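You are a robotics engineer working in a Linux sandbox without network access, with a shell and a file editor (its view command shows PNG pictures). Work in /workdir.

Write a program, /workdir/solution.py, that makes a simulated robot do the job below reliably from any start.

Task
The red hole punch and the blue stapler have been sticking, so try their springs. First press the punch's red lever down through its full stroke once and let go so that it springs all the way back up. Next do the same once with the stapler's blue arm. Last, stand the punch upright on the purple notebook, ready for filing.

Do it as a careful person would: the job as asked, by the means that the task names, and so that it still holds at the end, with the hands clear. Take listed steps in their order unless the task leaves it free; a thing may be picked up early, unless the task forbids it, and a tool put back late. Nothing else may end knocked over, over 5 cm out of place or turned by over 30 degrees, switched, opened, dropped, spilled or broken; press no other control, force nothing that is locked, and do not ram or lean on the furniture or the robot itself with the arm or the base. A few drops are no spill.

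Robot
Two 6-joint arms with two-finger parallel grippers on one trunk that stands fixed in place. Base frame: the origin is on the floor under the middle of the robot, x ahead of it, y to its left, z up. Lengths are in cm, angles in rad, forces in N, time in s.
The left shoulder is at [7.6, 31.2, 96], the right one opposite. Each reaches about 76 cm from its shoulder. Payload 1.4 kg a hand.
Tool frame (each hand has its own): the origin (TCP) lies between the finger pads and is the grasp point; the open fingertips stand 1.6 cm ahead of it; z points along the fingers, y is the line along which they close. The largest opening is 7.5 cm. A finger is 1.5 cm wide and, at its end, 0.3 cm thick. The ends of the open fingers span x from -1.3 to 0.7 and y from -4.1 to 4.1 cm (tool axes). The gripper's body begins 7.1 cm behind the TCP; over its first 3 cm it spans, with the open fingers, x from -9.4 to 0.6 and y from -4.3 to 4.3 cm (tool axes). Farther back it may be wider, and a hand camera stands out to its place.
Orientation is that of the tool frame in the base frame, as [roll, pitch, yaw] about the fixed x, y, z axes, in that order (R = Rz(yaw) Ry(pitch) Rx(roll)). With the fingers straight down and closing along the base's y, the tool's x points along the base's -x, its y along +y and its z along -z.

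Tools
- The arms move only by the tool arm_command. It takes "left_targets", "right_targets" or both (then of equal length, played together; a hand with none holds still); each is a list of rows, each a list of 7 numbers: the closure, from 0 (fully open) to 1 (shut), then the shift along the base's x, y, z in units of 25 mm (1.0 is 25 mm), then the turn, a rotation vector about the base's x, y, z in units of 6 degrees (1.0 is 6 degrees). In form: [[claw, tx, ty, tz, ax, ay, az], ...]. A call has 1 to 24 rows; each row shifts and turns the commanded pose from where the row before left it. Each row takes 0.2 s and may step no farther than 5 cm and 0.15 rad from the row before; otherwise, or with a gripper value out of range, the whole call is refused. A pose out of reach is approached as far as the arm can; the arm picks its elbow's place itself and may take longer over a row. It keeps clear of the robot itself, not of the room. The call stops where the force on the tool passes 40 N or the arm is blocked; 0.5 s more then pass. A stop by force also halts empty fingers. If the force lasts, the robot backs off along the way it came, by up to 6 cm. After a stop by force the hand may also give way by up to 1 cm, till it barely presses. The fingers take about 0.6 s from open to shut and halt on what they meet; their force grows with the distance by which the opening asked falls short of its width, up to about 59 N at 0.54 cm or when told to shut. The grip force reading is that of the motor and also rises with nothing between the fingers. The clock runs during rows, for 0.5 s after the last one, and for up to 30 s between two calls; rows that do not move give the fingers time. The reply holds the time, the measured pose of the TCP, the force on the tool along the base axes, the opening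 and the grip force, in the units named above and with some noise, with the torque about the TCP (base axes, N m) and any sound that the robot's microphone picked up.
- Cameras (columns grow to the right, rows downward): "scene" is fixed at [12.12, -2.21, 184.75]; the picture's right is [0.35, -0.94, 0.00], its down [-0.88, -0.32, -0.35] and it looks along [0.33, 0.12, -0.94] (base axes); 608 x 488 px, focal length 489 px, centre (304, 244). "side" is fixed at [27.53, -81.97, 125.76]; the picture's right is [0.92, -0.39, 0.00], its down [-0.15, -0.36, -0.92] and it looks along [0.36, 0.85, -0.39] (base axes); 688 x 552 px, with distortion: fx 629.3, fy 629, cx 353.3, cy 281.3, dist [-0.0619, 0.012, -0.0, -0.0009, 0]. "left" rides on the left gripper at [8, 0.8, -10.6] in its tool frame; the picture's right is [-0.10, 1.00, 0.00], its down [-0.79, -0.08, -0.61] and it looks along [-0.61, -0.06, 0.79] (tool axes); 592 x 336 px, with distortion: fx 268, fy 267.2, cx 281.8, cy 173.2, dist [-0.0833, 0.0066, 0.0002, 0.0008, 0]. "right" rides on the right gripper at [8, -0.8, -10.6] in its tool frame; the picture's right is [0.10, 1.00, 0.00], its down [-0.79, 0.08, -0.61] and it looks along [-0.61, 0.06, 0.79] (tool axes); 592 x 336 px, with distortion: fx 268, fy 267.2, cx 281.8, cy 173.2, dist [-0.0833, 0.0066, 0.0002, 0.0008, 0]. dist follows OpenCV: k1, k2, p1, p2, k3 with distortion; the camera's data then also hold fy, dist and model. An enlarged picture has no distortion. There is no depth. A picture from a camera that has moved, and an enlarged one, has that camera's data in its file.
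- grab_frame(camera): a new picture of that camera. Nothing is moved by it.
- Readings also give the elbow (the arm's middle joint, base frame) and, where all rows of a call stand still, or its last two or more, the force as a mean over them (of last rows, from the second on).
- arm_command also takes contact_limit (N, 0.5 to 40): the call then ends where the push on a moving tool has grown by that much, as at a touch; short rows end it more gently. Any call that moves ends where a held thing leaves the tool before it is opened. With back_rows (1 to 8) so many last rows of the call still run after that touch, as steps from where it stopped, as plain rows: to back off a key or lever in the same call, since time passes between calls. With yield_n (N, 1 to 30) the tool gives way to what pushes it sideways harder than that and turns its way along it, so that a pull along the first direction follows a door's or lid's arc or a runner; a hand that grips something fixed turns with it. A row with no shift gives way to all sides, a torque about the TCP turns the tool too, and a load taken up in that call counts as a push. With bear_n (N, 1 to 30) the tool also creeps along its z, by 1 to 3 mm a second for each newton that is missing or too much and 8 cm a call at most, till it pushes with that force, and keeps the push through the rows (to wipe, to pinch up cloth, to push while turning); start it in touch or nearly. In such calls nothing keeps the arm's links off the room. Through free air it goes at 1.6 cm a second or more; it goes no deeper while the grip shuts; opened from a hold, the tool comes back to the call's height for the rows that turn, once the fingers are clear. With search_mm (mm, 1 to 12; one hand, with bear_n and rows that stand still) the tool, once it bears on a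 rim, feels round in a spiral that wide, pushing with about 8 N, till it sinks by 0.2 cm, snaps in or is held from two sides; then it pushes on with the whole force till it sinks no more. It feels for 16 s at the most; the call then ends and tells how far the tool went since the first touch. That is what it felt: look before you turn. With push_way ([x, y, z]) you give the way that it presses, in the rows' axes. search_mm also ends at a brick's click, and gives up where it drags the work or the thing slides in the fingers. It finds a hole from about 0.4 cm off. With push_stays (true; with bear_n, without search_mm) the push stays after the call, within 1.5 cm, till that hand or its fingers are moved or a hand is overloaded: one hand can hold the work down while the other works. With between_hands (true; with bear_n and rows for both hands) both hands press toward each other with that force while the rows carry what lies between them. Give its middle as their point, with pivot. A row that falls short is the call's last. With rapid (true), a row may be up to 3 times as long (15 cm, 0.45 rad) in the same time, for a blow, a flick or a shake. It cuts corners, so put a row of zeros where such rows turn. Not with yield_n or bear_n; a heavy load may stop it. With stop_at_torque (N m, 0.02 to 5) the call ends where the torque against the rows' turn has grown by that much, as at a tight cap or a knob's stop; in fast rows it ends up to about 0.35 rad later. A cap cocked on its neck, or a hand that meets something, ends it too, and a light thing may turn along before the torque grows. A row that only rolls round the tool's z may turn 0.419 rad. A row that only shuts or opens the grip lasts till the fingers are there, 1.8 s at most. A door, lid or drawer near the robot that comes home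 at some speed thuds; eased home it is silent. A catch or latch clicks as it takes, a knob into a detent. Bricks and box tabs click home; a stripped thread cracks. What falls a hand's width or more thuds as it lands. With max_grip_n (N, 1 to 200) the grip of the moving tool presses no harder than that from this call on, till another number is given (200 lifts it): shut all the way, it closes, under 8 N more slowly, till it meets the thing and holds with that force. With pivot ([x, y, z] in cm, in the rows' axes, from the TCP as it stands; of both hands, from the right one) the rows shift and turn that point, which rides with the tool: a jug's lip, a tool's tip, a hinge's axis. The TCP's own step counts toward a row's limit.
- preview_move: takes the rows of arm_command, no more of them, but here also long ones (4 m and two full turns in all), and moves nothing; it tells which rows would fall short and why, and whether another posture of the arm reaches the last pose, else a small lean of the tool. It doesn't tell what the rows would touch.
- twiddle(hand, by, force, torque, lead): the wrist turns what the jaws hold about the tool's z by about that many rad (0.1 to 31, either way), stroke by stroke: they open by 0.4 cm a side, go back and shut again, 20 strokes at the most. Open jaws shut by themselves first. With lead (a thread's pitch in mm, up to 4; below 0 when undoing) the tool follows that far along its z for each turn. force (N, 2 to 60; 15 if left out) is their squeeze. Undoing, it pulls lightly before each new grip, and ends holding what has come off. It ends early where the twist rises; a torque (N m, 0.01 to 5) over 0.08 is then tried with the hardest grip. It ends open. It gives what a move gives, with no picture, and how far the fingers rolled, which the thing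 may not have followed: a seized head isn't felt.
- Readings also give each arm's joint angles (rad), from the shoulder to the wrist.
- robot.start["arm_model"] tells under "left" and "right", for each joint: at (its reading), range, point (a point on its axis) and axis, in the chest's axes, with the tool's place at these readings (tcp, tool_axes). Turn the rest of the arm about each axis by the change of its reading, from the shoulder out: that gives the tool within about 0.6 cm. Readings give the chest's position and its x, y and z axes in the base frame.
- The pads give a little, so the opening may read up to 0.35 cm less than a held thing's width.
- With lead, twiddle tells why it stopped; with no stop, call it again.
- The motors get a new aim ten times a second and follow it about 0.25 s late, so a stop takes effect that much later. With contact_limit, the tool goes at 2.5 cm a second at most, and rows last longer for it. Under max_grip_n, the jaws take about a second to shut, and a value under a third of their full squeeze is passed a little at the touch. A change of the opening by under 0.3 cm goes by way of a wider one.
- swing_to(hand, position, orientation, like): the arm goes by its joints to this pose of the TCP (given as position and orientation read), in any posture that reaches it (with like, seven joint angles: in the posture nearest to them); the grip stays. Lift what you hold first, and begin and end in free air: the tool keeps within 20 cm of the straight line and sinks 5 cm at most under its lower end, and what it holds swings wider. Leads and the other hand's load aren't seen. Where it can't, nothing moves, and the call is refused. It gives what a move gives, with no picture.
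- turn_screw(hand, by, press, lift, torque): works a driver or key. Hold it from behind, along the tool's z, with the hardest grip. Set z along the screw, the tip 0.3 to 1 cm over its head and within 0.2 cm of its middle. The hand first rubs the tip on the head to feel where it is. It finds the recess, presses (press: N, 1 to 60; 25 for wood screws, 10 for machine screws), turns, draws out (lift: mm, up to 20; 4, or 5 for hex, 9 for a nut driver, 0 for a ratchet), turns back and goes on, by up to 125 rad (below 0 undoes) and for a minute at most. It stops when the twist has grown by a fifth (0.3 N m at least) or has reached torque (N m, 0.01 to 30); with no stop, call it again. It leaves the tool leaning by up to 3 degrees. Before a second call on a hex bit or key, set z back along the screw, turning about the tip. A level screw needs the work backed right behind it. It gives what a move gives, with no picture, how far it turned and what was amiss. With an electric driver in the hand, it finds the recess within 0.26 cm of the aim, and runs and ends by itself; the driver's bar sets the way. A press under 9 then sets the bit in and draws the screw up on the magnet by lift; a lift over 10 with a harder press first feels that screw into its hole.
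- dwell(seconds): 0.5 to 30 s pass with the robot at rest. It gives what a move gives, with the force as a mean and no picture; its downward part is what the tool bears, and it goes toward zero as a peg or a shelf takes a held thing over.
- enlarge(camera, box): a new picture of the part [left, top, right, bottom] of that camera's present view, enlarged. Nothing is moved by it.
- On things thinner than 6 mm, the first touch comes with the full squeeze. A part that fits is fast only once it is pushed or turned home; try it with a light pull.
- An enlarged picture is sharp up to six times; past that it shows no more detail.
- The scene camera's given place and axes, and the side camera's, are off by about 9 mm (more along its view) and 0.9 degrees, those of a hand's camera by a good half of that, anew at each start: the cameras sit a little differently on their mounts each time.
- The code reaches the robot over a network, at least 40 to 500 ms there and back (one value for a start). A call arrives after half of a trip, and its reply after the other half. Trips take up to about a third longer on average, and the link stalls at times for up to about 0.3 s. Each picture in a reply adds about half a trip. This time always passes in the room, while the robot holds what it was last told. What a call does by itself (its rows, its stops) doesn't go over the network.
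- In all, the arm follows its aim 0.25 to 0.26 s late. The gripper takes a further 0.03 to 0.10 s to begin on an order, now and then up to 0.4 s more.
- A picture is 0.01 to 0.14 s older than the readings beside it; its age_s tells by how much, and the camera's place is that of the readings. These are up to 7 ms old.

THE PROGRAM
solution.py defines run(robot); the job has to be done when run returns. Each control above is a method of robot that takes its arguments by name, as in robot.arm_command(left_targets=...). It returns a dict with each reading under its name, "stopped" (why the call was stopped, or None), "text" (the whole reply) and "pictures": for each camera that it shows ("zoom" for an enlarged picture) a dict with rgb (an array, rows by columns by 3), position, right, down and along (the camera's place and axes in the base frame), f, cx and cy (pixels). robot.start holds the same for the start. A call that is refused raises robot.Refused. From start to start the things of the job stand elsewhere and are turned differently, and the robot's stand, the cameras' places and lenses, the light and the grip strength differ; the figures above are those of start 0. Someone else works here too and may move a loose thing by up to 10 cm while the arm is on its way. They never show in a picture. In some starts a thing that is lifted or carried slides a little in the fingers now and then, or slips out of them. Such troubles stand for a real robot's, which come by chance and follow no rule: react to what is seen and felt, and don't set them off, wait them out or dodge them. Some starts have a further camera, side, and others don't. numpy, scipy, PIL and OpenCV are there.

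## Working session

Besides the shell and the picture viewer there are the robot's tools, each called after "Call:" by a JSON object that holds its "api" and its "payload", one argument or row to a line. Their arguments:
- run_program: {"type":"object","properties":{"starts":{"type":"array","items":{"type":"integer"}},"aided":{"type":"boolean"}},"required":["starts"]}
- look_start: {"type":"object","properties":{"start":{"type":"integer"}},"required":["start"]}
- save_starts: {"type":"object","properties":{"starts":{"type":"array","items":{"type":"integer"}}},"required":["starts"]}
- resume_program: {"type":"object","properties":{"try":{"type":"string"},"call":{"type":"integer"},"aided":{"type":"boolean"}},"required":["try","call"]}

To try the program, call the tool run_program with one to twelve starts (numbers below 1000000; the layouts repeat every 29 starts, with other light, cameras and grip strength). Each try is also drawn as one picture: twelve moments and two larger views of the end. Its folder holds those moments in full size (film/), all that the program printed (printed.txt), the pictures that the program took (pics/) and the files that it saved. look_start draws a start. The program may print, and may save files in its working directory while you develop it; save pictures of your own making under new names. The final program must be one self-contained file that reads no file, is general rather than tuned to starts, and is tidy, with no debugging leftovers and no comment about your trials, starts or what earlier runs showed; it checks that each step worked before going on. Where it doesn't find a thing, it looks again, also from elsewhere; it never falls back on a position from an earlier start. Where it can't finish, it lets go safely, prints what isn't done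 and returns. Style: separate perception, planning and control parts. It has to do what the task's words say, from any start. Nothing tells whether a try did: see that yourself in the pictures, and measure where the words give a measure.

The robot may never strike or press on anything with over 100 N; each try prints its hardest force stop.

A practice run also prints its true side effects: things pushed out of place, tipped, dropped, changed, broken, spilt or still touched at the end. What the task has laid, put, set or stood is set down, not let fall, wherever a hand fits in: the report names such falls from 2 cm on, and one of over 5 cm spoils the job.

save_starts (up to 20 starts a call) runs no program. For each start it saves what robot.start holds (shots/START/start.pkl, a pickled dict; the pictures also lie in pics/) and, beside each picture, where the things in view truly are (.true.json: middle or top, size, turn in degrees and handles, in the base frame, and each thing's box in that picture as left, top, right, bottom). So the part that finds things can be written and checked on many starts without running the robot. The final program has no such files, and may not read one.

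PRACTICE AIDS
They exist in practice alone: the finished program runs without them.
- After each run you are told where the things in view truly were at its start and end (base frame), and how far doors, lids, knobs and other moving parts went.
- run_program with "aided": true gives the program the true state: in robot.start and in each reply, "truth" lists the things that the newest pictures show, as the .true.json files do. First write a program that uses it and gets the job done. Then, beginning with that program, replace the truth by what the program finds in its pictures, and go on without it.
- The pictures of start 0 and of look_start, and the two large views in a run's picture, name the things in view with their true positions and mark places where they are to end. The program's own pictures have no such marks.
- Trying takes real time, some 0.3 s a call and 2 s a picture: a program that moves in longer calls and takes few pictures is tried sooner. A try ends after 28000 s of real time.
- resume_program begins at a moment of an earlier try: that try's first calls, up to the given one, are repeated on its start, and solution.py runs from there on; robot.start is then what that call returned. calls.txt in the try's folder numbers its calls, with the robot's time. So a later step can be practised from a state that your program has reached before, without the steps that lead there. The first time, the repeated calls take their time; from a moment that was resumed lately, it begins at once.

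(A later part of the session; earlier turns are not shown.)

```bash
cd /workdir && ls && ls dev runs | head -150 && wc -l src/*.py && cat dev/build.sh
```

```text
dev
pics
runs
shots
solution.py
src
start0
dev:
build.sh
dbg.py
exp1.py
exp2.py
exp3.py
exp4.py
feas.py
fitgeo.py
fitgeo2.py
lg.sh
lib0.py
m.py
m1.png
m2.png
montage.py
mp.png
ms.png
only_survey.py
ov.py
refit.py
res.py
sol.py
src_v1
src_v2
src_v3
src_v4
sub.py
sum.py
t1.py
t_block.py
t_block2.py
t_block3.py
t_book.py
t_edge.py
t_final.py
t_hand.py
t_k.py
t_lean.py
t_map.py
t_perc.py
t_plan.py
t_pr.py
t_press.py
t_refit.py
t_route.py
t_stiff.py
t_why.py
t_why2.py
t_yaws.py
t_yaws2.py
tips.py
tips2.py
x1.py
x2.py
x3.py
x4.py
x5.py
x6.py

runs:
002_start1
002_start9
003_start0
003_start13
003_start14
003_start3
003_start6
003_start8
004_start13
005_start13
006_start1
006_start2
007_start2
007_start4
008_start0
008_start1
008_start10
008_start12
008_start13
008_start2
008_start3
008_start4
008_start5
008_start6
008_start7
008_start8
009_start13
010_start13
011_start13
011_start4
012_start12
013_start2
014_start2
015_start0
015_start1
015_start3
015_start5
015_start6
015_start7
016_start3
017_start3
018_start2
019_start1
020_start2
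021_start2
022_start0
022_start1
022_start10
022_start12
022_start3
022_start7
023_start10
023_start2
024_start10
025_start33
025_start34
025_start35
025_start37
025_start38
025_start40
025_start42
025_start43
026_start61
026_start62
026_start63
026_start64
026_start66
026_start67
026_start69
026_start71
027_start100
027_start101
027_start87
027_start88
027_start89
027_start90
027_start91
027_start92
027_start94
027_start95
027_start97
027_start99
028_start99
029_start94
  192 src/a_head.py
  334 src/b_perception.py
  348 src/c_planning.py
  226 src/d_control.py
  272 src/e_task.py
 1372 total
#!/bin/sh
cd /workdir; cat src/*.py > dev/sol.py; cp dev/sol.py solution.py; for f in "$@"; do cat $f >> solution.py; done
```

```bash
cd /workdir && cat src/a_head.py src/b_perception.py
```

```text
"""Press the hole punch and the stapler once each, then stand the punch on the notebook.

Lengths are in cm, angles in rad, forces in N. A pose is a 4 x 4 matrix in the base frame.
A thing's own frame has its origin under its middle and z up; where it has a lever,
y points from the pressed end to the hinge.
"""
from collections import namedtuple
from contextlib import suppress
from copy import copy
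from dataclasses import dataclass, field, replace
from functools import cached_property, lru_cache, partial
from itertools import accumulate, product

import cv2
import numpy as np
from scipy import ndimage
from scipy.optimize import least_squares
from scipy.spatial import ConvexHull
from scipy.spatial.transform import Rotation

X, Y, Z = np.eye(3)
DEG = np.pi / 180


class Setback(Exception):
    """A step did not go as planned; it may be tried anew after a fresh look."""


class GiveUp(Exception):
    """The job cannot be finished."""


# ============================================================================ geometry

def unit(vector):
    return np.asarray(vector, float) / np.linalg.norm(vector)


def turn(axis, angle):
    """Rotation matrix about a unit axis; a stack of them for an array of angles."""
    return turn_by(np.multiply.outer(angle, axis))


def turn_by(vector):
    return Rotation.from_rotvec(vector).as_matrix()


def pose(rotation=np.eye(3), position=(0, 0, 0)):
    matrix = np.eye(4)
    matrix[:3, :3], matrix[:3, 3] = rotation, position
    return matrix


def shifted(matrix, shift):
    return pose(position=shift) @ matrix


def turn_about(rotation, point):
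    return pose(rotation, point - rotation @ point)


def yaw_of(matrix):
    return np.arctan2(matrix[1, 0], matrix[0, 0])


def apply(matrix, points):
    """Points moved by a pose, or by each pose of a stack."""
    moved = np.asarray(points, float) @ np.swapaxes(matrix[..., :3, :3], -1, -2)
    return moved + (matrix[..., None, :3, 3] if matrix.ndim > 2 else matrix[:3, 3])


def gap(start, end):
    """Shift and rotation vector that lead from one pose to another."""
    return end[:3, 3] - start[:3, 3], Rotation.from_matrix(end[:3, :3] @ start[:3, :3].T).as_rotvec()


def wrap(angle):
    return (angle + np.pi) % (2 * np.pi) - np.pi


def grid(xs, ys, zs):
    return np.array(list(product(xs, ys, zs)), float)


# ============================================================================ shapes

@dataclass(frozen=True, eq=False)
class Shape:
    """A thing as convex pieces: coloured and fixed, coloured and hinged, black, and mirroring."""
    name: str
    hue: float
    size: tuple
    body: list
    lever: list = field(default_factory=list)
    black: list = field(default_factory=list)
    chrome: list = field(default_factory=list)
    pivot: np.ndarray = None
    stroke: float = 0.0
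    button: np.ndarray = None
    press_force: float = 0.0

    def swing(self, angle):
        """Motion of the lever when it is pressed by this angle."""
        return turn_about(turn(X, angle), self.pivot) if self.lever else np.eye(4)

    def coloured(self, angle):
        swing = self.swing(angle)
        return self.body + [apply(swing, piece) for piece in self.lever]


def slab(half_x, ys, zs, radius, bevel):
    """A box with rounded upright corners and a bevelled top."""
    levels = ((zs[0], radius), (zs[1] - bevel, radius), (zs[1], radius - bevel))
    return np.array([[sx * (half_x - radius + r * np.cos(a)), y + sy * (r * np.sin(a) - radius), z]
                     for sx in (-1, 1) for sy, y in zip((-1, 1), ys)
                     for a in np.linspace(0, np.pi / 2, 4) for z, r in levels])


def section(y, half_width, bottom, top, crown):
    """Cross-section of a lever with a flat underside and an arched top."""
    return np.array([[u * half_width, y, top - crown * u * u] for u in (-1, -0.6, 0, 0.6, 1)]
                    + [[-half_width, y, bottom], [half_width, y, bottom]])


PUNCH_SECTIONS = [section(*row, 0.22) for row in (
    (2.85, 5.33, 3.70, 4.25), (1.15, 5.33, 4.80, 5.40), (-0.70, 5.33, 5.65, 6.28),
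    (-2.40, 5.33, 6.20, 6.85), (-4.00, 5.33, 6.52, 7.18), (-4.80, 4.90, 6.65, 7.25))]
STAPLER_SECTIONS = [section(*row) for row in (
    (-6.85, 0.70, 4.45, 5.35, 0.4), (-6.35, 1.52, 4.40, 5.68, 0.7), (-4.50, 1.72, 4.30, 5.80, 0.7),
    (-1.00, 1.78, 4.10, 5.68, 0.7), (3.00, 1.76, 3.80, 5.00, 0.7), (6.70, 1.65, 3.25, 4.02, 0.6),
    (7.20, 1.00, 3.15, 3.50, 0.3))]

PUNCH = Shape("hole punch", hue=2, size=(11.5, 10.5, 7.3),
              body=[slab(5.12, (0, 4.35), (1.7, 3.8), 0.35, 0.3)],
              lever=[np.vstack(PUNCH_SECTIONS[k:k + 3]) for k in range(4)],
              black=[slab(5.7, (-5.2, 5.2), (0, 1.7), 0.9, 0.2)],
              chrome=[grid((-5.1, 5.1), (-3.85, -3.3), (1.7, 1.9))],
              pivot=np.array([0, 2.85, 3.4]), stroke=16 * DEG,
              button=np.array([0, -3.2, 7.02]), press_force=17)
STAPLER = Shape("stapler", hue=221, size=(3.8, 15.0, 5.9), body=[],
                lever=[np.vstack(STAPLER_SECTIONS)],
                black=[slab(1.9, (-7.5, 7.5), (0, 0.55), 1.2, 0.2), slab(1.5, (3.8, 7.0), (0, 3.2), 0.3, 0.1)],
                pivot=np.array([0, 5.9, 2.4]), stroke=9 * DEG,
                button=np.array([0, -4.0, 5.8]), press_force=11)
NOTEBOOK = Shape("notebook", hue=266, size=(15.0, 21.0, 1.3),
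                 body=[grid((-7.4, 7.4), (-10.5, 10.5), (1.1, 1.3))])
THINGS = (PUNCH, STAPLER, NOTEBOOK)
PUNCH_PINS = grid((-4.5, 4.5), (-0.7, 0), (1.7, 5.0))
PUNCH_SOLE = grid(np.linspace(-5.6, 5.6, 5), np.linspace(-5.1, 5.1, 5), [0])
PUNCH_MIDDLE = np.array([0, 0, 3.5])

FULL_OPENING = 7.5
FINGERTIP = np.array([0, 0, 1.6])
FINGER_PROFILE = np.array([(-7.1, -9.0, 2.9), (-5.7, -9.0, 2.9), (-4.4, -6.6, 2.3),
                           (-2.4, -3.9, 1.3), (0.0, -1.8, 0.6), (1.6, -0.7, 0.3)])
RAIL = grid(np.linspace(-9.4, 0.6, 5), np.linspace(-4.3, 4.3, 3), (-10.1, -7.1))


def finger_points(opening, side, steps=8):
    """Points on one finger in the tool frame; the profile gives z, far x and thickness."""
    points = []
    for z in np.linspace(-7.1, 1.6, steps):
        far, thickness = (np.interp(z, FINGER_PROFILE[:, 0], FINGER_PROFILE[:, k]) for k in (1, 2))
        points.append(grid(np.linspace(far, 0.7, steps // 2),
                           side * (opening / 2 + np.array([0, thickness])), [z]))
    return np.vstack(points)


@dataclass(frozen=True, eq=False)
class Thing:
    """A shape where it was seen. Skew is how a hand was found turned from its reading."""
    shape: Shape
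    position: np.ndarray
    yaw: float
    angle: float = 0.0
    skew: np.ndarray = field(default_factory=lambda: np.zeros(3))
    match: float = 0.0
    cost: float = np.inf

    @property
    def pose(self):
        return pose(turn(Z, self.yaw), self.position)

    def footprint(self, margin=0.0, steps=2):
        xs, ys = (np.linspace(-1, 1, steps) * (side / 2 + margin) for side in self.shape.size[:2])
        return apply(self.pose, grid(xs, ys, [0]))

    def covers(self, points, margin=0.0):
        """Which of these points lie over the thing's footprint."""
        local = np.abs(apply(np.linalg.inv(self.pose), points)[..., :2])
        return (local <= np.array(self.shape.size[:2]) / 2 + margin).all(-1)


# ============================================================================ perception

TOP_HEIGHT = 80.0
WORK_AREA = np.array([[30.0, -70.0], [100.0, 70.0]])
GOOD_MATCH, FAIR_MATCH = 0.78, 0.6
CLUTTER_HEIGHT, BROAD_CLUTTER_HEIGHT = 10.5, 7.5

Doubt = namedtuple("Doubt", "place height yaw lever skew")
SURVEY_DOUBT = Doubt(4.0, 0.05, 15 * DEG, 1e-4, 1e-4)
FIRST_DOUBT = Doubt(3.0, 0.6, 5 * DEG, 1e-4, 3 * DEG)
CLOSE_DOUBT = Doubt(0.6, 0.4, 3 * DEG, 1e-4, 1.5 * DEG)
HELD_DOUBT = Doubt(1.0, 0.5, 10 * DEG, 1e-4, 6 * DEG)


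class View:
    """A picture freed of distortion and colour cast, with its camera.

    For a hand camera, tool is the hand's pose as read, and shift corrects the camera's mount.
    """

    def __init__(self, picture, tool=None, opening=0.0, shift=(0, 0, 0)):
        focal = picture["f"]
        self.lens = np.array([[focal, 0, picture["cx"] - 0.5],
                              [0, picture.get("fy", focal), picture["cy"] - 0.5], [0, 0, 1]])
        rgb = np.asarray(picture["rgb"], np.float32) / 255
        if picture.get("dist") is not None:
            rgb = cv2.undistort(rgb, self.lens, np.asarray(picture["dist"], float))
        rgb = cv2.GaussianBlur(rgb, (0, 0), 1.0)
        grey = rgb[np.ptp(rgb, axis=2) <= 0.3 * rgb.max(2)]
        if len(grey):
            tint = np.maximum(np.median(grey, 0), 1e-3)
            rgb *= tint.mean() / tint
        self.rgb = rgb
        self.hsv = cv2.cvtColor(rgb, cv2.COLOR_RGB2HSV)
        axes = np.column_stack([picture["right"], picture["down"], picture["along"]])
        self.pose = pose(Rotation.from_matrix(axes).as_matrix(), picture["position"])
        self.tool = tool
        self.hidden = np.ones(rgb.shape[:2], bool)
        self.hidden[2:-2, 2:-2] = False
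        if tool is not None:
            self.pose = shifted(self.pose, tool[:3, :3] @ shift)
            own = [piece for side in (-1, 1) for piece in self.slices(finger_points(opening, side))]
            gripper = self.draw([apply(tool, piece) for piece in own + [RAIL]])
            self.hidden |= ndimage.binary_dilation(gripper, iterations=6)

    @staticmethod
    def slices(finger):
        """A finger's points as convex pieces, each between two neighbouring cross-sections."""
        levels = np.unique(finger[:, 2])
        return [finger[(finger[:, 2] >= low) & (finger[:, 2] <= high)] for low, high in zip(levels, levels[1:])]

    def without(self, thing):
        """This view, with all that the thing covers counted as hidden."""
        corners = apply(thing.pose, np.vstack(thing.shape.coloured(0) + thing.shape.black))
        away = ndimage.distance_transform_edt(~self.draw([corners], self.skewed(thing.skew)))
        view = copy(self)
        view.hidden = self.hidden | (away < 2 + 0.6 * self.pixels_per_cm(thing.position))
        return view

    def skewed(self, skew):
        """The camera's pose if the hand is turned by skew from its reading."""
        if self.tool is None:
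            return self.pose
        return turn_about(turn_by(skew), self.tool[:3, 3]) @ self.pose

    def project(self, points, camera=None):
        camera = self.pose if camera is None else camera
        local = (np.asarray(points, float) - camera[:3, 3]) @ camera[:3, :3]
        return local[..., :2] / np.maximum(local[..., 2:], 0.5) * np.diag(self.lens)[:2] + self.lens[:2, 2]

    def on_plane(self, pixels, height):
        """Where the rays through these pixels meet a level plane."""
        rays = np.column_stack([pixels, np.ones(len(pixels))]) @ np.linalg.inv(self.lens).T @ self.pose[:3, :3].T
        return self.pose[:3, 3] + rays * (height - self.pose[2, 3]) / np.minimum(rays[:, 2:], -1e-3)

    def pixels_per_cm(self, point):
        return self.lens[0, 0] / max((point - self.pose[:3, 3]) @ self.pose[:3, 2], 5.0)

    def draw(self, pieces, camera=None):
        canvas = np.zeros(self.hidden.shape, np.uint8)
        for piece in pieces:
            corners = np.clip(self.project(piece, camera), -1e4, 1e4).round().astype(np.int32)
            cv2.fillConvexPoly(canvas, cv2.convexHull(corners), 1)
        return canvas > 0

    def blobs(self, shape):
        """Masks of the patches that have the shape's colour, the largest first; hidden parts join them."""
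        hue, saturation, value = np.moveaxis(self.hsv, 2, 0)
        chroma = saturation * value
        mask = (np.abs(wrap((hue - shape.hue) * DEG)) < 22 * DEG) & (saturation > 0.22) & (chroma > 0.02)
        if mask.any():
            mask &= chroma > 0.3 * np.percentile(chroma[mask], 60)
        mask = ndimage.binary_opening(mask, np.ones((3, 3)))
        labels = ndimage.label(mask | ndimage.binary_erosion(self.hidden, iterations=2))[0] * mask
        sizes = np.bincount(labels.ravel())[1:]
        return [labels == k + 1 for k in np.argsort(-sizes)[:5] if sizes[k] > 40]


def border(mask, skip=None, most=None):
    """Pixels along the border of a mask, without those under skip."""
    rings = cv2.findContours(mask.astype(np.uint8), cv2.RETR_LIST, cv2.CHAIN_APPROX_NONE)[0]
    points = np.vstack([np.zeros((0, 2), int)] + [ring[:, 0] for ring in rings if len(ring) > 20])
    if skip is not None:
        points = points[~skip[points[:, 1], points[:, 0]]]
    return points[::1 + len(points) // most if most else 1].astype(float)


def outside_by(points, corners):
    """How far each pixel lies outside the convex hull of the corners; negative inside."""
    hull = corners[cv2.convexHull(corners.astype(np.float32), returnPoints=False)[:, 0]]
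    edges = np.roll(hull, -1, 0) - hull
    normals = edges[:, ::-1] * [1, -1] / (np.hypot(*edges.T)[:, None] + 1e-9)
    return (points @ normals.T - (hull * normals).sum(1)).max(1)


class Outline:
    """The borders of a thing's coloured and black parts in one view, to fit its shape to."""

    def __init__(self, view, shape, near):
        self.view, self.shape = view, shape
        self.scale = view.pixels_per_cm(near)
        centre = view.project(near)[::-1]
        blobs = [blob for blob in view.blobs(shape)
                 if np.hypot(*(np.argwhere(blob) - centre).T).min() < 14 * self.scale]
        self.mask = np.zeros_like(view.hidden)
        for blob in blobs:
            if blob.sum() > 0.15 * blobs[0].sum():
                self.mask |= ndimage.binary_fill_holes(blob)
        if blobs and len(shape.coloured(0)) == 1:
            hull = cv2.convexHull(cv2.findNonZero(np.uint8(self.mask)))
            self.mask = cv2.fillConvexPoly(np.uint8(self.mask), hull, 1) > 0
        self.coloured = border(self.mask, view.hidden, 160)
        self.black = np.zeros((0, 2))
        if shape.black and blobs:
            away = ndimage.distance_transform_edt(~self.mask)
            value = view.hsv[..., 2]
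            around = (away > 0) & (away < 5 * self.scale)
            dark = ndimage.binary_opening(value < 0.52 * np.percentile(value[around], 75), iterations=2)
            whole = ndimage.binary_propagation(away < 4, mask=dark | (away < 4))
            disc = cv2.getStructuringElement(cv2.MORPH_ELLIPSE, (2 * int(0.5 * self.scale) + 1,) * 2)
            whole = ndimage.binary_fill_holes(cv2.morphologyEx(np.uint8(whole), cv2.MORPH_CLOSE, disc))
            self.black = border(whole, view.hidden | (away < 6) | (away > 8 * self.scale), 120)

    def misses(self, values):
        """Distances in cm of the border points from the outline at these values."""
        body, camera = pose(turn(Z, values[3]), values[:3]), self.view.skewed(values[5:])
        camera = np.linalg.inv(body) @ camera
        parts = ((self.coloured, self.shape.coloured(values[4]) + self.shape.chrome), (self.black, self.shape.black))
        return np.concatenate([np.min([outside_by(points, self.view.project(piece, camera)) for piece in pieces], 0)
                               for points, pieces in parts if len(points)]) / self.scale

    def fit(self, guess, spread):
        """The best pose near a guess that is this doubtful."""
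        if len(self.coloured) < 25:
            return replace(guess, match=0.0, cost=np.inf)
        prior = np.r_[guess.position, guess.yaw, guess.angle, guess.skew]
        doubt = np.repeat(spread, (2, 1, 1, 1, 3))
        coloured = np.arange(len(self.coloured) + len(self.black)) < len(self.coloured)

        def residuals(steps, reach):
            misses = self.misses(prior + steps * doubt)
            softened = np.sign(misses) * np.sqrt(np.log1p((misses / reach) ** 2))
            weights = np.where(coloured, 1.0, 0.7 if reach < 1 else 0.0)
            return np.r_[softened * weights * min(reach, 0.5) * 5, steps]

        def settle(reaches, steps=np.zeros(8)):
            for reach in reaches:
                result = least_squares(residuals, steps, args=(reach,), max_nfev=20, ftol=1e-4,
                                       jac=lambda at, r: slopes(residuals, at, 1e-3 / np.maximum(doubt, 0.1), r))
                steps = result.x
            return self.judged(prior + steps * doubt, result.cost)

        return min(map(settle, ((2.0, 0.4, 0.12), (2.0, 0.12), (0.4, 0.12))), key=lambda fit: fit.cost)

    def judged(self, values, cost):
        """The thing at these values, with how well it covers its colour in the picture."""
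        found = Thing(self.shape, values[:3], wrap(values[3]), values[4], values[5:])
        drawn = self.view.draw([apply(found.pose, piece) for piece in self.shape.coloured(found.angle)],
                               self.view.skewed(found.skew))
        seen, drawn = self.mask & ~self.view.hidden, drawn & ~self.view.hidden
        match = (drawn & seen).sum() / max(seen.sum() + 0.5 * (drawn & ~seen).sum(), 1)
        return replace(found, match=match, cost=cost + 200 * (1 - match))


def slopes(function, at, deltas, *args):
    """Jacobian by forward differences."""
    here = function(at, *args)
    return np.column_stack([(function(at + step, *args) - here) / step.sum() for step in np.diag(deltas)])


def spot(view, shape):
    """Rough pose of the patch that best suits the shape's colour and size, or None."""
    best, least = None, 1.0
    for blob in view.blobs(shape):
        ring = view.on_plane(border(blob), TOP_HEIGHT + 0.75 * shape.size[2])[:, :2]
        if not len(ring):
            continue
        middle, sides, angle = cv2.minAreaRect(ring.astype(np.float32))
        misfit = abs(np.log(max(sides[0] * sides[1], 1e-3) / (shape.size[0] * shape.size[1])))
        if misfit < least and (WORK_AREA[0] < middle).all() and (middle < WORK_AREA[1]).all():
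            best, least = Thing(shape, np.array([*middle, TOP_HEIGHT]), angle * DEG), misfit
    return best


def locate(view, rough):
    """Pose of a thing standing on the top, trying each way that it may be facing."""
    outline = Outline(view, rough.shape, rough.position)
    doubt = SURVEY_DOUBT if view.tool is None else SURVEY_DOUBT._replace(skew=FIRST_DOUBT.skew)
    fits = [outline.fit(replace(rough, yaw=rough.yaw + k * np.pi / 2), doubt)
            for k in range(4 if rough.shape.lever else 2)]
    return min(fits, key=lambda fit: fit.cost)


def find_near(view, thing):
    """A thing that may have been moved by a hand's width since it was seen, or None."""
    outline = Outline(view, thing.shape, thing.position)
    found = outline.fit(thing, FIRST_DOUBT._replace(place=2.0, height=1.2))
    if found.match < GOOD_MATCH:
        fits = [outline.fit(replace(thing, position=thing.position + shift), FIRST_DOUBT._replace(yaw=10 * DEG))
                for shift in grid((-7, 0, 7), (-7, 0, 7), [0])]
        fits = [fit for fit in fits if fit.match > 0.88 and np.linalg.norm(fit.skew - thing.skew) < 6 * DEG
                and np.linalg.norm(fit.position - thing.position) < 13]
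        found = max([found, *fits], key=lambda fit: fit.match)
    return found if found.match > GOOD_MATCH else None


def find_held(view, expected):
    """The punch in the hand whose view this is, near the expected pose; its lean goes into the skew."""
    level = pose(turn(Z, yaw_of(expected)))
    skew = gap(expected, level)[1]
    position = apply(turn_about(turn_by(skew), view.tool[:3, 3]), expected[:3, 3])
    return Outline(view, PUNCH, position).fit(Thing(PUNCH, position, yaw_of(expected), skew=skew), HELD_DOUBT)


def mount_shift(views):
    """Correction of a hand camera's place, from where it sees the open fingertips.

    The views are from different places; what is dark in all of them is taken for fingers.
    """
    view = views[-1]
    light = np.max([each.hsv[..., 2] / np.median(each.hsv[..., 2]) for each in views], 0)
    apexes = apply(view.tool, grid([0.7], (-3.85, 3.85), [1.55]))
    seen = []
    for u, v in view.project(apexes).astype(int):
        window = light[v - 28:v + 50, u - 28:u + 28]
        labels, count = ndimage.label(window < np.percentile(window, (8, 70)).mean())
        if not count:
            return None
        rows, columns = np.nonzero(labels == 1 + np.argmax(np.bincount(labels.ravel())[1:]))
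        seen.append([u - 28 + columns[rows <= rows.min() + 2].mean(), v - 28.5 + rows.min()])
    result = least_squares(lambda shift: (view.project(apexes - view.tool[:3, :3] @ shift) - seen).ravel(), np.zeros(3))
    return result.x if np.abs(result.fun).max() < 2.0 and np.linalg.norm(result.x) < 2.2 else None


class Scene:
    """The things, and where the top is bare, from one view from above."""

    CELL = 0.4

    def __init__(self, view, things):
        self.things = {thing.shape: thing for thing in things}
        self.offset = np.zeros(3)
        punch = self.things[PUNCH]
        if self.things[NOTEBOOK].covers(punch.position):
            raised = view.on_plane(view.project([punch.position]), TOP_HEIGHT + NOTEBOOK.size[2])[0]
            self.things[PUNCH] = replace(punch, position=raised)
        xs, ys = (np.arange(low, high, self.CELL) for low, high in WORK_AREA.T)
        cells = np.stack(np.meshgrid(xs, ys, [TOP_HEIGHT], indexing="ij"), -1)[:, :, 0]
        pixels = view.project(cells).astype(np.float32)

        def from_above(image):
            return cv2.remap(np.float32(image), pixels, None, cv2.INTER_LINEAR)

        pieces = [apply(thing.pose, piece) for thing in things
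                  for piece in thing.shape.coloured(0) + thing.shape.black]
        known = ndimage.binary_dilation(from_above(view.draw(pieces)) > 0, iterations=3)
        seen = from_above(~view.hidden) > 0.99
        shade = np.log(from_above(view.rgb) + 0.01)
        slope = np.stack(np.gradient(shade, self.CELL, axis=(0, 1)))
        self.front = self.front_edge(slope[0], seen & ~known, cells, things)
        behind = cells[..., 0] - np.polyval(self.front, cells[..., 1])
        ring = ndimage.binary_dilation(known, iterations=8) & ~known & seen & (behind > 1)
        edges = np.linalg.norm(slope, axis=(0, 3))
        plain = (np.abs(shade - np.median(shade[ring], 0)).max(2) < 0.4) & (edges < 0.34) & seen
        labels, _ = ndimage.label(ndimage.binary_opening((plain | known) & (behind > 0.8), iterations=2))
        bare = np.isin(labels, labels[known & (labels > 0)])
        labels, _ = ndimage.label(ndimage.binary_opening(~bare & (behind > 1.6)))
        clutter = (np.bincount(labels.ravel()) * self.CELL ** 2 > 6)[labels] & (labels > 0)
        broad = ndimage.maximum_filter(ndimage.minimum_filter(clutter, int(16 / self.CELL)), int(19 / self.CELL))
        self.clutter = [(height, ndimage.distance_transform_edt(~mask) * self.CELL) for height, mask in (
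            (CLUTTER_HEIGHT, clutter & ~broad), (BROAD_CLUTTER_HEIGHT, clutter)) if mask.any()]

    @staticmethod
    def front_edge(slope, usable, cells, things):
        """The line x = a y + b of the top's front edge: the first long edge in front of the things."""
        contrast = np.where(usable, np.linalg.norm(slope, axis=2), np.nan)
        xs, ys = cells[:, 0, 0], cells[0, :, 1]
        places = np.array([thing.position for thing in things])
        columns = np.flatnonzero((ys > places[:, 1].min() - 10) & (ys < places[:, 1].max() + 10))
        lines = []
        for lean, row in product(np.linspace(-0.1, 0.1, 21), np.flatnonzero(xs < places[:, 0].min() - 1)):
            rows = np.clip(np.round(row + lean * (columns - columns.mean())).astype(int), 0, len(xs) - 1)
            along = contrast[rows, columns]
            if np.isfinite(along).mean() > 0.3:
                lines.append((np.nanpercentile(along, 35), xs[row], lean))
        strong = [line for line in lines if line[0] > 0.11]
        if not strong:
            return np.array([0, places[:, 0].min() - 4])
        nearest = max(line[1] for line in strong)
        _, x, lean = max(line for line in strong if line[1] > nearest - 1.2)
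        return np.array([lean, x - lean * ys[columns].mean()])

    def __getitem__(self, shape):
        thing = self.things[shape]
        return replace(thing, position=thing.position + self.offset)

    def __setitem__(self, shape, thing):
        self.things[shape] = replace(thing, position=thing.position - self.offset)

    def from_clutter(self, points):
        """Distance from whatever else stands on the top; broad things, such as trays, are taken to be lower."""
        cells = (((points - self.offset)[..., :2] - WORK_AREA[0]) / self.CELL).round().astype(int)
        distance = np.full(points.shape[:-1], np.inf)
        for height, level in self.clutter:
            rows, columns = np.moveaxis(np.clip(cells, 0, np.array(level.shape) - 1), -1, 0)
            distance = np.minimum(distance, np.maximum(points[..., 2] - TOP_HEIGHT - height, level[rows, columns]))
        return distance

    def from_edge(self, points):
        """How far behind the top's front edge the points lie."""
        local = points - self.offset
        return local[..., 0] - np.polyval(self.front, local[..., 1])
```

```bash
cd /workdir && cat src/c_planning.py
```

```text
# ============================================================================ planning

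SIDES = ("left", "right")
PINCH_OPENING, RELEASE_OPENING = 4.2, 4.6
WEDGE_DEPTH = 2.4
LEVER_SLOPE, LEVER_THICKNESS = 13 * DEG, 0.9
STANDOFF = 6.5
HOVER = 9.0
ROUTE_LEGS, BRISK_TURN = 20, 2.0
LOAD_SAG = 4.0
SECOND_MOVE_COST = 5.0
IN_FULL_VIEW = np.array([-4.0, 0, 14.5])
JOINT_STIFFNESS = np.array([8000, 8000, 8000, 1000, 1000, 1000])  # N cm per rad
WRIST_LEAN, MOST_LAG = 14 * DEG, 14 * DEG
PUNCH_FACES = [ConvexHull(piece).equations for piece in PUNCH.coloured(0) + PUNCH.black + [PUNCH_PINS]]


def angle_about(axis, start, end):
    return np.arctan2(np.cross(start, end) @ axis, (start * end).sum(-1) - (start @ axis) * (end @ axis))


def pointing(azimuth, slope, roll=0.0):
    """Orientation of a hand that points this way and down by slope; unrolled, it closes level."""
    return turn(Z, azimuth) @ turn(Y, np.pi / 2 + slope) @ turn(Z, roll)


class Kinematics:
    """Closed-form inverse kinematics of one arm, from the robot's own model of it."""

    JOINTS = [0, 1, 3, 4, 5, 6]

    def __init__(self, start, side):
        model = start["arm_model"][side]
        chest = pose(np.transpose(start["chest axes"]), start["chest position"])
        self.angles, self.limits, points, axes = (np.array(model[key], float)[self.JOINTS]
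                                                  for key in ("at", "range", "point", "axis"))
        self.points = apply(chest, points)
        self.axes = [chest[:3, :3] @ unit(axis) for axis in axes]
        self.tool = chest @ pose(Rotation.from_matrix(np.transpose(model["tool_axes"])).as_matrix(), model["tcp"])
        self.wrist = self.points[5] + self.axes[5] * ((self.points[4] - self.points[5]) @ self.axes[5])

    def solve(self, tools):
        """Joint angles for a stack of poses, and the room left in cm (0.1 rad of a joint counts as 1)."""
        points, axes, across = self.points, self.axes, self.axes[1]
        motion = tools @ np.linalg.inv(self.tool)
        wrist = apply(motion, [self.wrist])[:, 0] - points[0]
        swivel = angle_about(axes[0], self.wrist - points[0], wrist)
        rest = turn(axes[0], -swivel) @ motion[:, :3, :3]
        aim = rest @ axes[5]
        yaw = np.arcsin(np.clip(aim @ across, -1, 1)) - np.arcsin(axes[5] @ across)
        yaw *= np.sign(np.cross(axes[4], axes[5]) @ across)
        pitch = angle_about(across, turn(axes[4], yaw) @ axes[5], aim)
        roll = angle_about(axes[5], axes[4], turn(axes[4], -yaw) @ turn(across, -pitch) @ rest @ axes[4])
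        target = (turn(axes[0], -swivel) @ wrist[..., None])[..., 0] + points[0] - points[1]
        target -= turn(across, pitch) @ (self.wrist - points[3])
        upper, fore = points[2] - points[1], points[3] - points[2]
        a, b, span = np.linalg.norm(upper), np.linalg.norm(fore), np.linalg.norm(target, axis=1)
        bent = angle_about(across, upper, fore)
        elbow = np.sign(bent) * np.arccos(np.clip((span ** 2 - a * a - b * b) / (2 * a * b), -1, 1)) - bent
        shoulder = angle_about(across, upper + turn(across, elbow) @ fore, target)
        changes = np.column_stack([swivel, shoulder, elbow, pitch - shoulder - elbow, yaw, roll])
        middle, half = self.limits.mean(1), np.ptp(self.limits, axis=1) / 2
        off_middle = wrap(self.angles + changes - middle)
        return middle + off_middle, np.minimum(10 * (half - np.abs(off_middle)).min(1), a + b - span)

    def links(self, angles):
        """How each link is moved from the model's pose at these joint angles."""
        turns = [turn_about(turn(axis, change), point)
                 for axis, change, point in zip(self.axes, angles - self.angles, self.points)]
        return list(accumulate(turns, np.matmul))

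    def pushing(self, tool, force):
        """The command under which the soft joints push the fingertips down this hard at this pose.

        The push is upright, unless that would strain the wrist; then it leans as far as it must.
        """
        angles = self.solve(tool[None])[0][0]
        links, tip = self.links(angles), apply(tool, FINGERTIP)
        arms = np.array([tip - apply(link, point) for link, point in zip(links, self.points)])
        axes = np.array([link[:3, :3] @ axis for link, axis in zip(links, self.axes)])
        for lean in np.linspace(0, max(np.arccos(-unit(arms[3])[2]) - WRIST_LEAN, 0), 12):
            push = force * (np.tan(lean) * unit(arms[3] * (1, 1, 0)) - Z)
            lags = np.cross(axes, arms) @ push / JOINT_STIFFNESS
            if np.linalg.norm(lags @ axes) < MOST_LAG:
                break
        return self.links(angles + lags)[-1] @ self.tool

    def bearing(self, point):
        """Azimuth of a point, seen from the arm's foot."""
        return np.arctan2(*(point - self.points[0])[1::-1])

    def facing(self, tool):
        """Azimuth of a hand's fingers, counted without a jump anywhere in the arm's range."""
        bearing = self.bearing(tool[:3, 3])
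        return bearing + wrap(np.arctan2(tool[1, 2], tool[0, 2]) - bearing)


def lookout(thing, rotation):
    """The pose, in this orientation, from which a hand's camera has the whole thing in view."""
    return pose(rotation, thing.position + 3.5 * Z - rotation @ IN_FULL_VIEW)


@lru_cache
def hand_points(opening):
    """Points all over the hand and its camera, in the tool frame."""
    motor = [[3.3 * np.cos(a) - 4.4, 3.3 * np.sin(a), z] for a in np.arange(8) * np.pi / 4 for z in range(-27, -11, 3)]
    camera = grid((3.5, 6.5, 9, 11.5), (-2.3, 2.3), (-14, -9.5))
    return np.vstack([finger_points(opening, -1), finger_points(opening, 1), RAIL, motor, camera])


@dataclass(frozen=True, eq=False)
class Grasp:
    """A pinch of the edge of the punch's lever, in the punch's frame.

    It is held with the lever flat between the pads. The hand's entry may be steeper than that, to
    clear things nearby or to stay within reach; the punch then tilts to suit it as it is lifted.
    """
    entry: np.ndarray
    held: np.ndarray
    opening: float
    steepness: float = 0.0
    cost: float = 0.0

    @property
    def wedged(self):
        """Whether the entry is so steep that the lever first lies askew between the pads."""
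        return self.steepness > 30 * DEG

    @property
    def release(self):
        """The grasp as the hand leaves it, with the punch upright."""
        return Grasp(self.held, self.held, RELEASE_OPENING)

    def backed(self, distance):
        return shifted(self.entry, -distance * (self.entry if self.wedged else self.held)[:3, 2])

    @property
    def hover(self):
        """Where the hand comes in from, and first looks at the punch."""
        return shifted(self.backed(STANDOFF + 3), 3 * Z) if self.wedged else shifted(self.backed(STANDOFF), HOVER * Z)

    def tilt(self, angle):
        """How the punch stands on its lowest corner while the hand is this much steeper than held."""
        tilted = turn_about(turn(self.held[:3, 0] * np.sign(self.held[2, 1]), angle), PUNCH_MIDDLE)
        return shifted(tilted, -apply(tilted, PUNCH_SOLE)[:, 2].min() * Z)


def lever_grasp(heading, steepness, roll):
    """The grasp that comes from this far round from the lever's front, and this much steeper than it."""
    normal = turn(X, -LEVER_SLOPE) @ Z
    along = turn(normal, heading) @ np.cross(normal, X)
    x = np.sign(heading) * np.interp(abs(heading) / DEG, (0, 30, 45, 75), (0, 2.2, 3.3, 4.0))
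    y = np.interp(abs(heading) / DEG, (0, 45, 105, 120), (-3.5, -3.3, -3.0, -3.3))
    place = np.array([x, y, 6.78 - (y + 3.5) * np.tan(LEVER_SLOPE) - 0.005 * x * x])
    flat = np.column_stack([np.cross(normal, along), normal, along])
    steep = flat @ turn(X, steepness)
    grasp = Grasp(pose(steep @ turn(Z, roll), place + 0.8 * np.sin(steepness) * Z), pose(flat @ turn(Z, roll), place),
                  PINCH_OPENING, steepness, (heading / DEG / 60) ** 2 + (steepness / DEG / 12) ** 1.5)
    if not grasp.wedged:
        return grasp
    width = WEDGE_DEPTH * np.tan(steepness) + LEVER_THICKNESS / np.cos(steepness)
    edge = place - 1.3 * along - LEVER_THICKNESS / 2 * normal
    return replace(grasp, entry=pose(grasp.entry[:3, :3], edge + steep @ (0, width / 2, WEDGE_DEPTH - FINGERTIP[2])),
                   opening=min(width + 2.6, FULL_OPENING),
                   cost=1.5 * abs(np.sin(2 * heading)) + (heading / DEG / 90) ** 4 + steepness / DEG / 10)


def from_punch(points):
    """The least distance of these points, given in the punch's frame, from the punch."""
    return min((points @ planes[:, :3].T + planes[:, 3]).max(-1).min() for planes in PUNCH_FACES)


def lever_grasps():
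    """Grasps all round the lever's edge that keep the open hand off the punch, coming and going."""
    def room(grasp):
        tools = np.array([grasp.backed(distance) for distance in (0, 1, 2, 4)])
        return from_punch(apply(tools, hand_points(grasp.opening)))

    grasps = [lever_grasp(*np.radians(angles))
              for angles in product(range(-120, 121, 15), (0, 10, 20, 35, 45, 55), (0, 180))
              if abs(angles[0]) <= 60 or angles[1] > 30]
    return [grasp for grasp in grasps if room(grasp) > 0.55 and room(grasp.release) > 0.2]


@dataclass(frozen=True, eq=False)
class Transfer:
    """One move of the punch: the arm, the grasp, the hand's poses on the way, and the punch's at the end."""
    side: str
    grasp: Grasp
    way: np.ndarray
    goal: np.ndarray


class Planner:
    """Chooses arms and hand poses that are within reach and clear of the scene.

    Whim gives a cost to add to each choice, so that one that has failed need not be made again.
    """

    def __init__(self, kinematics, grasps, scene, whim):
        self.kinematics, self.grasps, self.scene, self.whim = kinematics, grasps, scene, whim

    def clearance(self, points, obstacles, top=True):
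        """For each set of points, its least distance from the clutter, these things and the top."""
        gaps = [self.scene.from_clutter(points)]
        if top:
            gaps.append(np.maximum(points[..., 2] - TOP_HEIGHT, -self.scene.from_edge(points)))
        for shape in obstacles:
            local = apply(np.linalg.inv(self.scene[shape].pose), points)
            gaps.append((np.abs(local) - np.multiply(shape.size, (0.5, 0.5, 1))).max(-1))
        return np.min(gaps, 0).min(-1)

    def strain(self, side, tools, hand, obstacles=(STAPLER, NOTEBOOK)):
        """A cost for each pose that grows as reach or clearance run short; endless where they fail."""
        room = self.kinematics[side].solve(tools)[1]
        cost, reached = np.full(len(tools), np.inf), room > 1.0
        clear = self.clearance(apply(tools[reached], hand), obstacles)
        shortfall = np.maximum(3.5 - room[reached], 0) ** 2 / 2 + np.maximum(3.0 - clear, 0) ** 2 / 2
        cost[reached] = np.where(clear > 0.8, shortfall, np.inf)
        return cost

    def press(self, shape):
        """The arm, and its hand's orientation, for pressing a lever with the shut fingers."""
        thing = self.scene[shape]
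        bottom = apply(thing.pose @ shape.swing(shape.stroke), shape.button)
        hand = hand_points(0)
        hand = hand[hand[:, 2] < -4]
        options = []
        for side, slope, veer, roll in product(SIDES, range(80, 35, -5), (0, -20, 20), (0, -45, 45, -90, 90)):
            rotation = pointing(self.kinematics[side].bearing(bottom) + veer * DEG, slope * DEG, roll * DEG)
            low = pose(rotation, bottom - rotation @ FINGERTIP)
            cost = self.strain(side, np.array([low, shifted(low, HOVER * Z), lookout(thing, rotation)]), hand, THINGS).max()
            kinematics = self.kinematics[side]
            if cost < np.inf and kinematics.solve(kinematics.pushing(low, shape.press_force + 5)[None])[1] > 0:
                cost += ((80 - slope) / 12) ** 2 + abs(veer) / 20 + abs(roll) / 30 + self.whim()
                options.append((cost, side, rotation))
        cost, side, rotation = min(options, key=lambda option: option[0], default=(np.inf, None, None))
        return (side, rotation) if np.isfinite(cost) else None

    def grasp_costs(self, side, grasp, places):
        """Cost of coming to the lever, or leaving it, with the punch at each of these poses."""
        costs = np.full(len(places), grasp.cost)
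        for tools in (places @ grasp.entry, places @ grasp.backed(STANDOFF), places @ grasp.hover):
            left = np.isfinite(costs)
            if left.any():
                strain = grasp.cost + self.strain(side, tools[left], hand_points(grasp.opening))
                costs[left] = np.maximum(costs[left], strain)
        return costs

    @cached_property
    def notebook_places(self):
        """Poses of the punch wholly on the notebook, and their costs."""
        book = self.scene[NOTEBOOK]
        places, costs = [], []
        for x, y, yaw in product((-1, 0, 1), (-3, -1.5, 0, 1.5, 3), np.arange(36) * 10 * DEG):
            punch = Thing(PUNCH, apply(book.pose, (x, y, NOTEBOOK.size[2])), yaw)
            if book.covers(punch.footprint(-0.5)).all() and self.scene.from_edge(punch.position) > 4:
                places.append(punch.pose)
                crowding = max(4 - self.scene.from_clutter(punch.footprint(steps=5)).min(), 0)
                costs.append((x * x + y * y / 3 + crowding ** 2 / 2) / 2)
        return np.reshape(places, (-1, 4, 4)), np.array(costs)

    def bare_places(self):
        """Poses of the punch on the bare top around it, and their costs."""
        punch = self.scene[PUNCH]
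        spots = (punch.position * (1, 1, 0) + grid(np.arange(-18, 9, 2), np.arange(-16, 17, 2), [TOP_HEIGHT]))
        front = min(self.scene[shape].footprint()[:, 0].min() for shape in THINGS)
        spots = spots[(self.scene.from_edge(spots) > 6) & (spots[:, 0] > front + 1)]
        places = np.reshape([pose(turn(Z, yaw), spot) for spot in spots for yaw in np.arange(24) * 15 * DEG],
                            (-1, 4, 4))
        clear = self.clearance(apply(places, PUNCH_SOLE), (STAPLER, NOTEBOOK), top=False)
        costs = (np.maximum(3.5 - clear, 0) ** 2 + np.maximum(8 - self.scene.from_edge(places[:, :3, 3]), 0) ** 2) / 3
        return places[clear > 1.5], costs[clear > 1.5]

    def route(self, side, grasp, goal):
        """Hand poses that take the punch just off the top, up, and over to above the goal, or None.

        The way is clear of everything even if the arm sags, but no higher than it has to be.
        """
        punch, kinematics = self.scene[PUNCH], self.kinematics[side]
        raised = shifted(punch.pose @ grasp.tilt(grasp.steepness) @ grasp.held, Z)
        if kinematics.solve(raised[None])[1] < 0:
            return None
        shift = goal[:3, 3] - punch.position
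        turned = kinematics.facing(goal @ grasp.held) - kinematics.facing(punch.pose @ grasp.held)
        shares = np.linspace(0, 1, ROUTE_LEGS + 1)
        spots = punch.position + np.outer(shares, shift * (1, 1, 0)) + max(shift[2], 0) * Z
        if shift[0] < 0:
            spots[:, 0] = punch.position[0] + shift[0] * np.minimum(2.5 * shares, 1)
        for tilt, rate in product((0, 0.6 * grasp.steepness), (abs(turned), max(abs(turned), BRISK_TURN))):
            yaws = punch.yaw + np.clip(turned, -rate * shares, rate * shares)
            low = np.array([pose(turn(Z, yaw), spot) @ grasp.tilt(tilt * max(1 - 2 * share, 0))
                            for yaw, spot, share in zip(yaws, spots, shares)])
            for lift in np.arange(0.5, CLUTTER_HEIGHT + 3, 1.5):
                sagged = shifted(low, lift * Z)
                way = shifted(sagged, LOAD_SAG * Z) @ grasp.held
                if (self.clearance(apply(sagged, PUNCH_SOLE), (STAPLER, NOTEBOOK), top=False).min() > 1.4
                        and np.isfinite(self.strain(side, way, hand_points(1))).all()):
                    return np.array([raised, *way])
        return None

    def first_with_route(self, options):
        """The cheapest of the options (cost, side, grasp, goal) that has a route: its cost and transfer."""
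        for cost, side, grasp, goal in sorted((each for each in options if each[0] < np.inf), key=lambda o: o[0])[:60]:
            way = self.route(side, grasp, goal)
            if way is not None:
                return cost, Transfer(side, grasp, way, goal)
        return np.inf, None

    def best_place(self, side, grasp):
        """Cost and pose of the best place on the notebook for a punch held this way."""
        places, costs = self.notebook_places
        costs = costs + self.grasp_costs(side, grasp.release, places)
        return (costs.min(), places[costs.argmin()]) if np.isfinite(costs).any() else (np.inf, None)

    def transfer(self):
        """The next move: onto the notebook, or else to a bare place from where that is easier."""
        start = self.scene[PUNCH].pose
        choices = [(self.grasp_costs(side, grasp, start[None])[0] + self.whim(), side, grasp)
                   for side, grasp in product(SIDES, self.grasps)]
        ends = {(side, grasp): self.best_place(side, grasp) for pick, side, grasp in choices
                if pick < np.inf or grasp.steepness < 15 * DEG}
        choices = sorted((choice for choice in choices if choice[0] < np.inf), key=lambda choice: choice[0])
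        direct = self.first_with_route([(pick + ends[side, grasp][0], side, grasp, ends[side, grasp][1])
                                        for pick, side, grasp in choices])
        if not choices or direct[0] < choices[0][0] + SECOND_MOVE_COST:
            return direct[1]
        bare, bare_costs = self.bare_places()
        averted = np.abs(angle_about(Z, X, bare[:, :3, 1]))
        onward = np.where(averted < abs(angle_about(Z, X, start[:3, 1])) - 15 * DEG, 12 + 8 * averted, np.inf)
        for (side, grasp), (cost, _) in ends.items():
            if cost < np.inf and grasp.steepness < 15 * DEG:
                onward = np.minimum(onward, cost + self.grasp_costs(side, grasp, bare))
        ready = onward < np.inf
        bare, bare_costs = bare[ready], (SECOND_MOVE_COST + bare_costs + onward + self.effort(start, bare))[ready]
        options = []
        for pick, side, grasp in choices[:20]:
            costs = pick + bare_costs + self.grasp_costs(side, grasp.release, bare)
            options += [(costs[k], side, grasp, bare[k]) for k in np.argsort(costs)[:6]]
        return min(direct, self.first_with_route(options), key=lambda each: each[0])[1]

    @staticmethod
    def effort(start, goals):
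        """A cost for shifting and turning the punch from one pose to each of the others."""
        turned = np.abs(angle_about(Z, start[:3, 0], goals[:, :3, 0]))
        return np.linalg.norm(goals[:, :3, 3] - start[:3, 3], axis=1) / 20 + turned / 2
```

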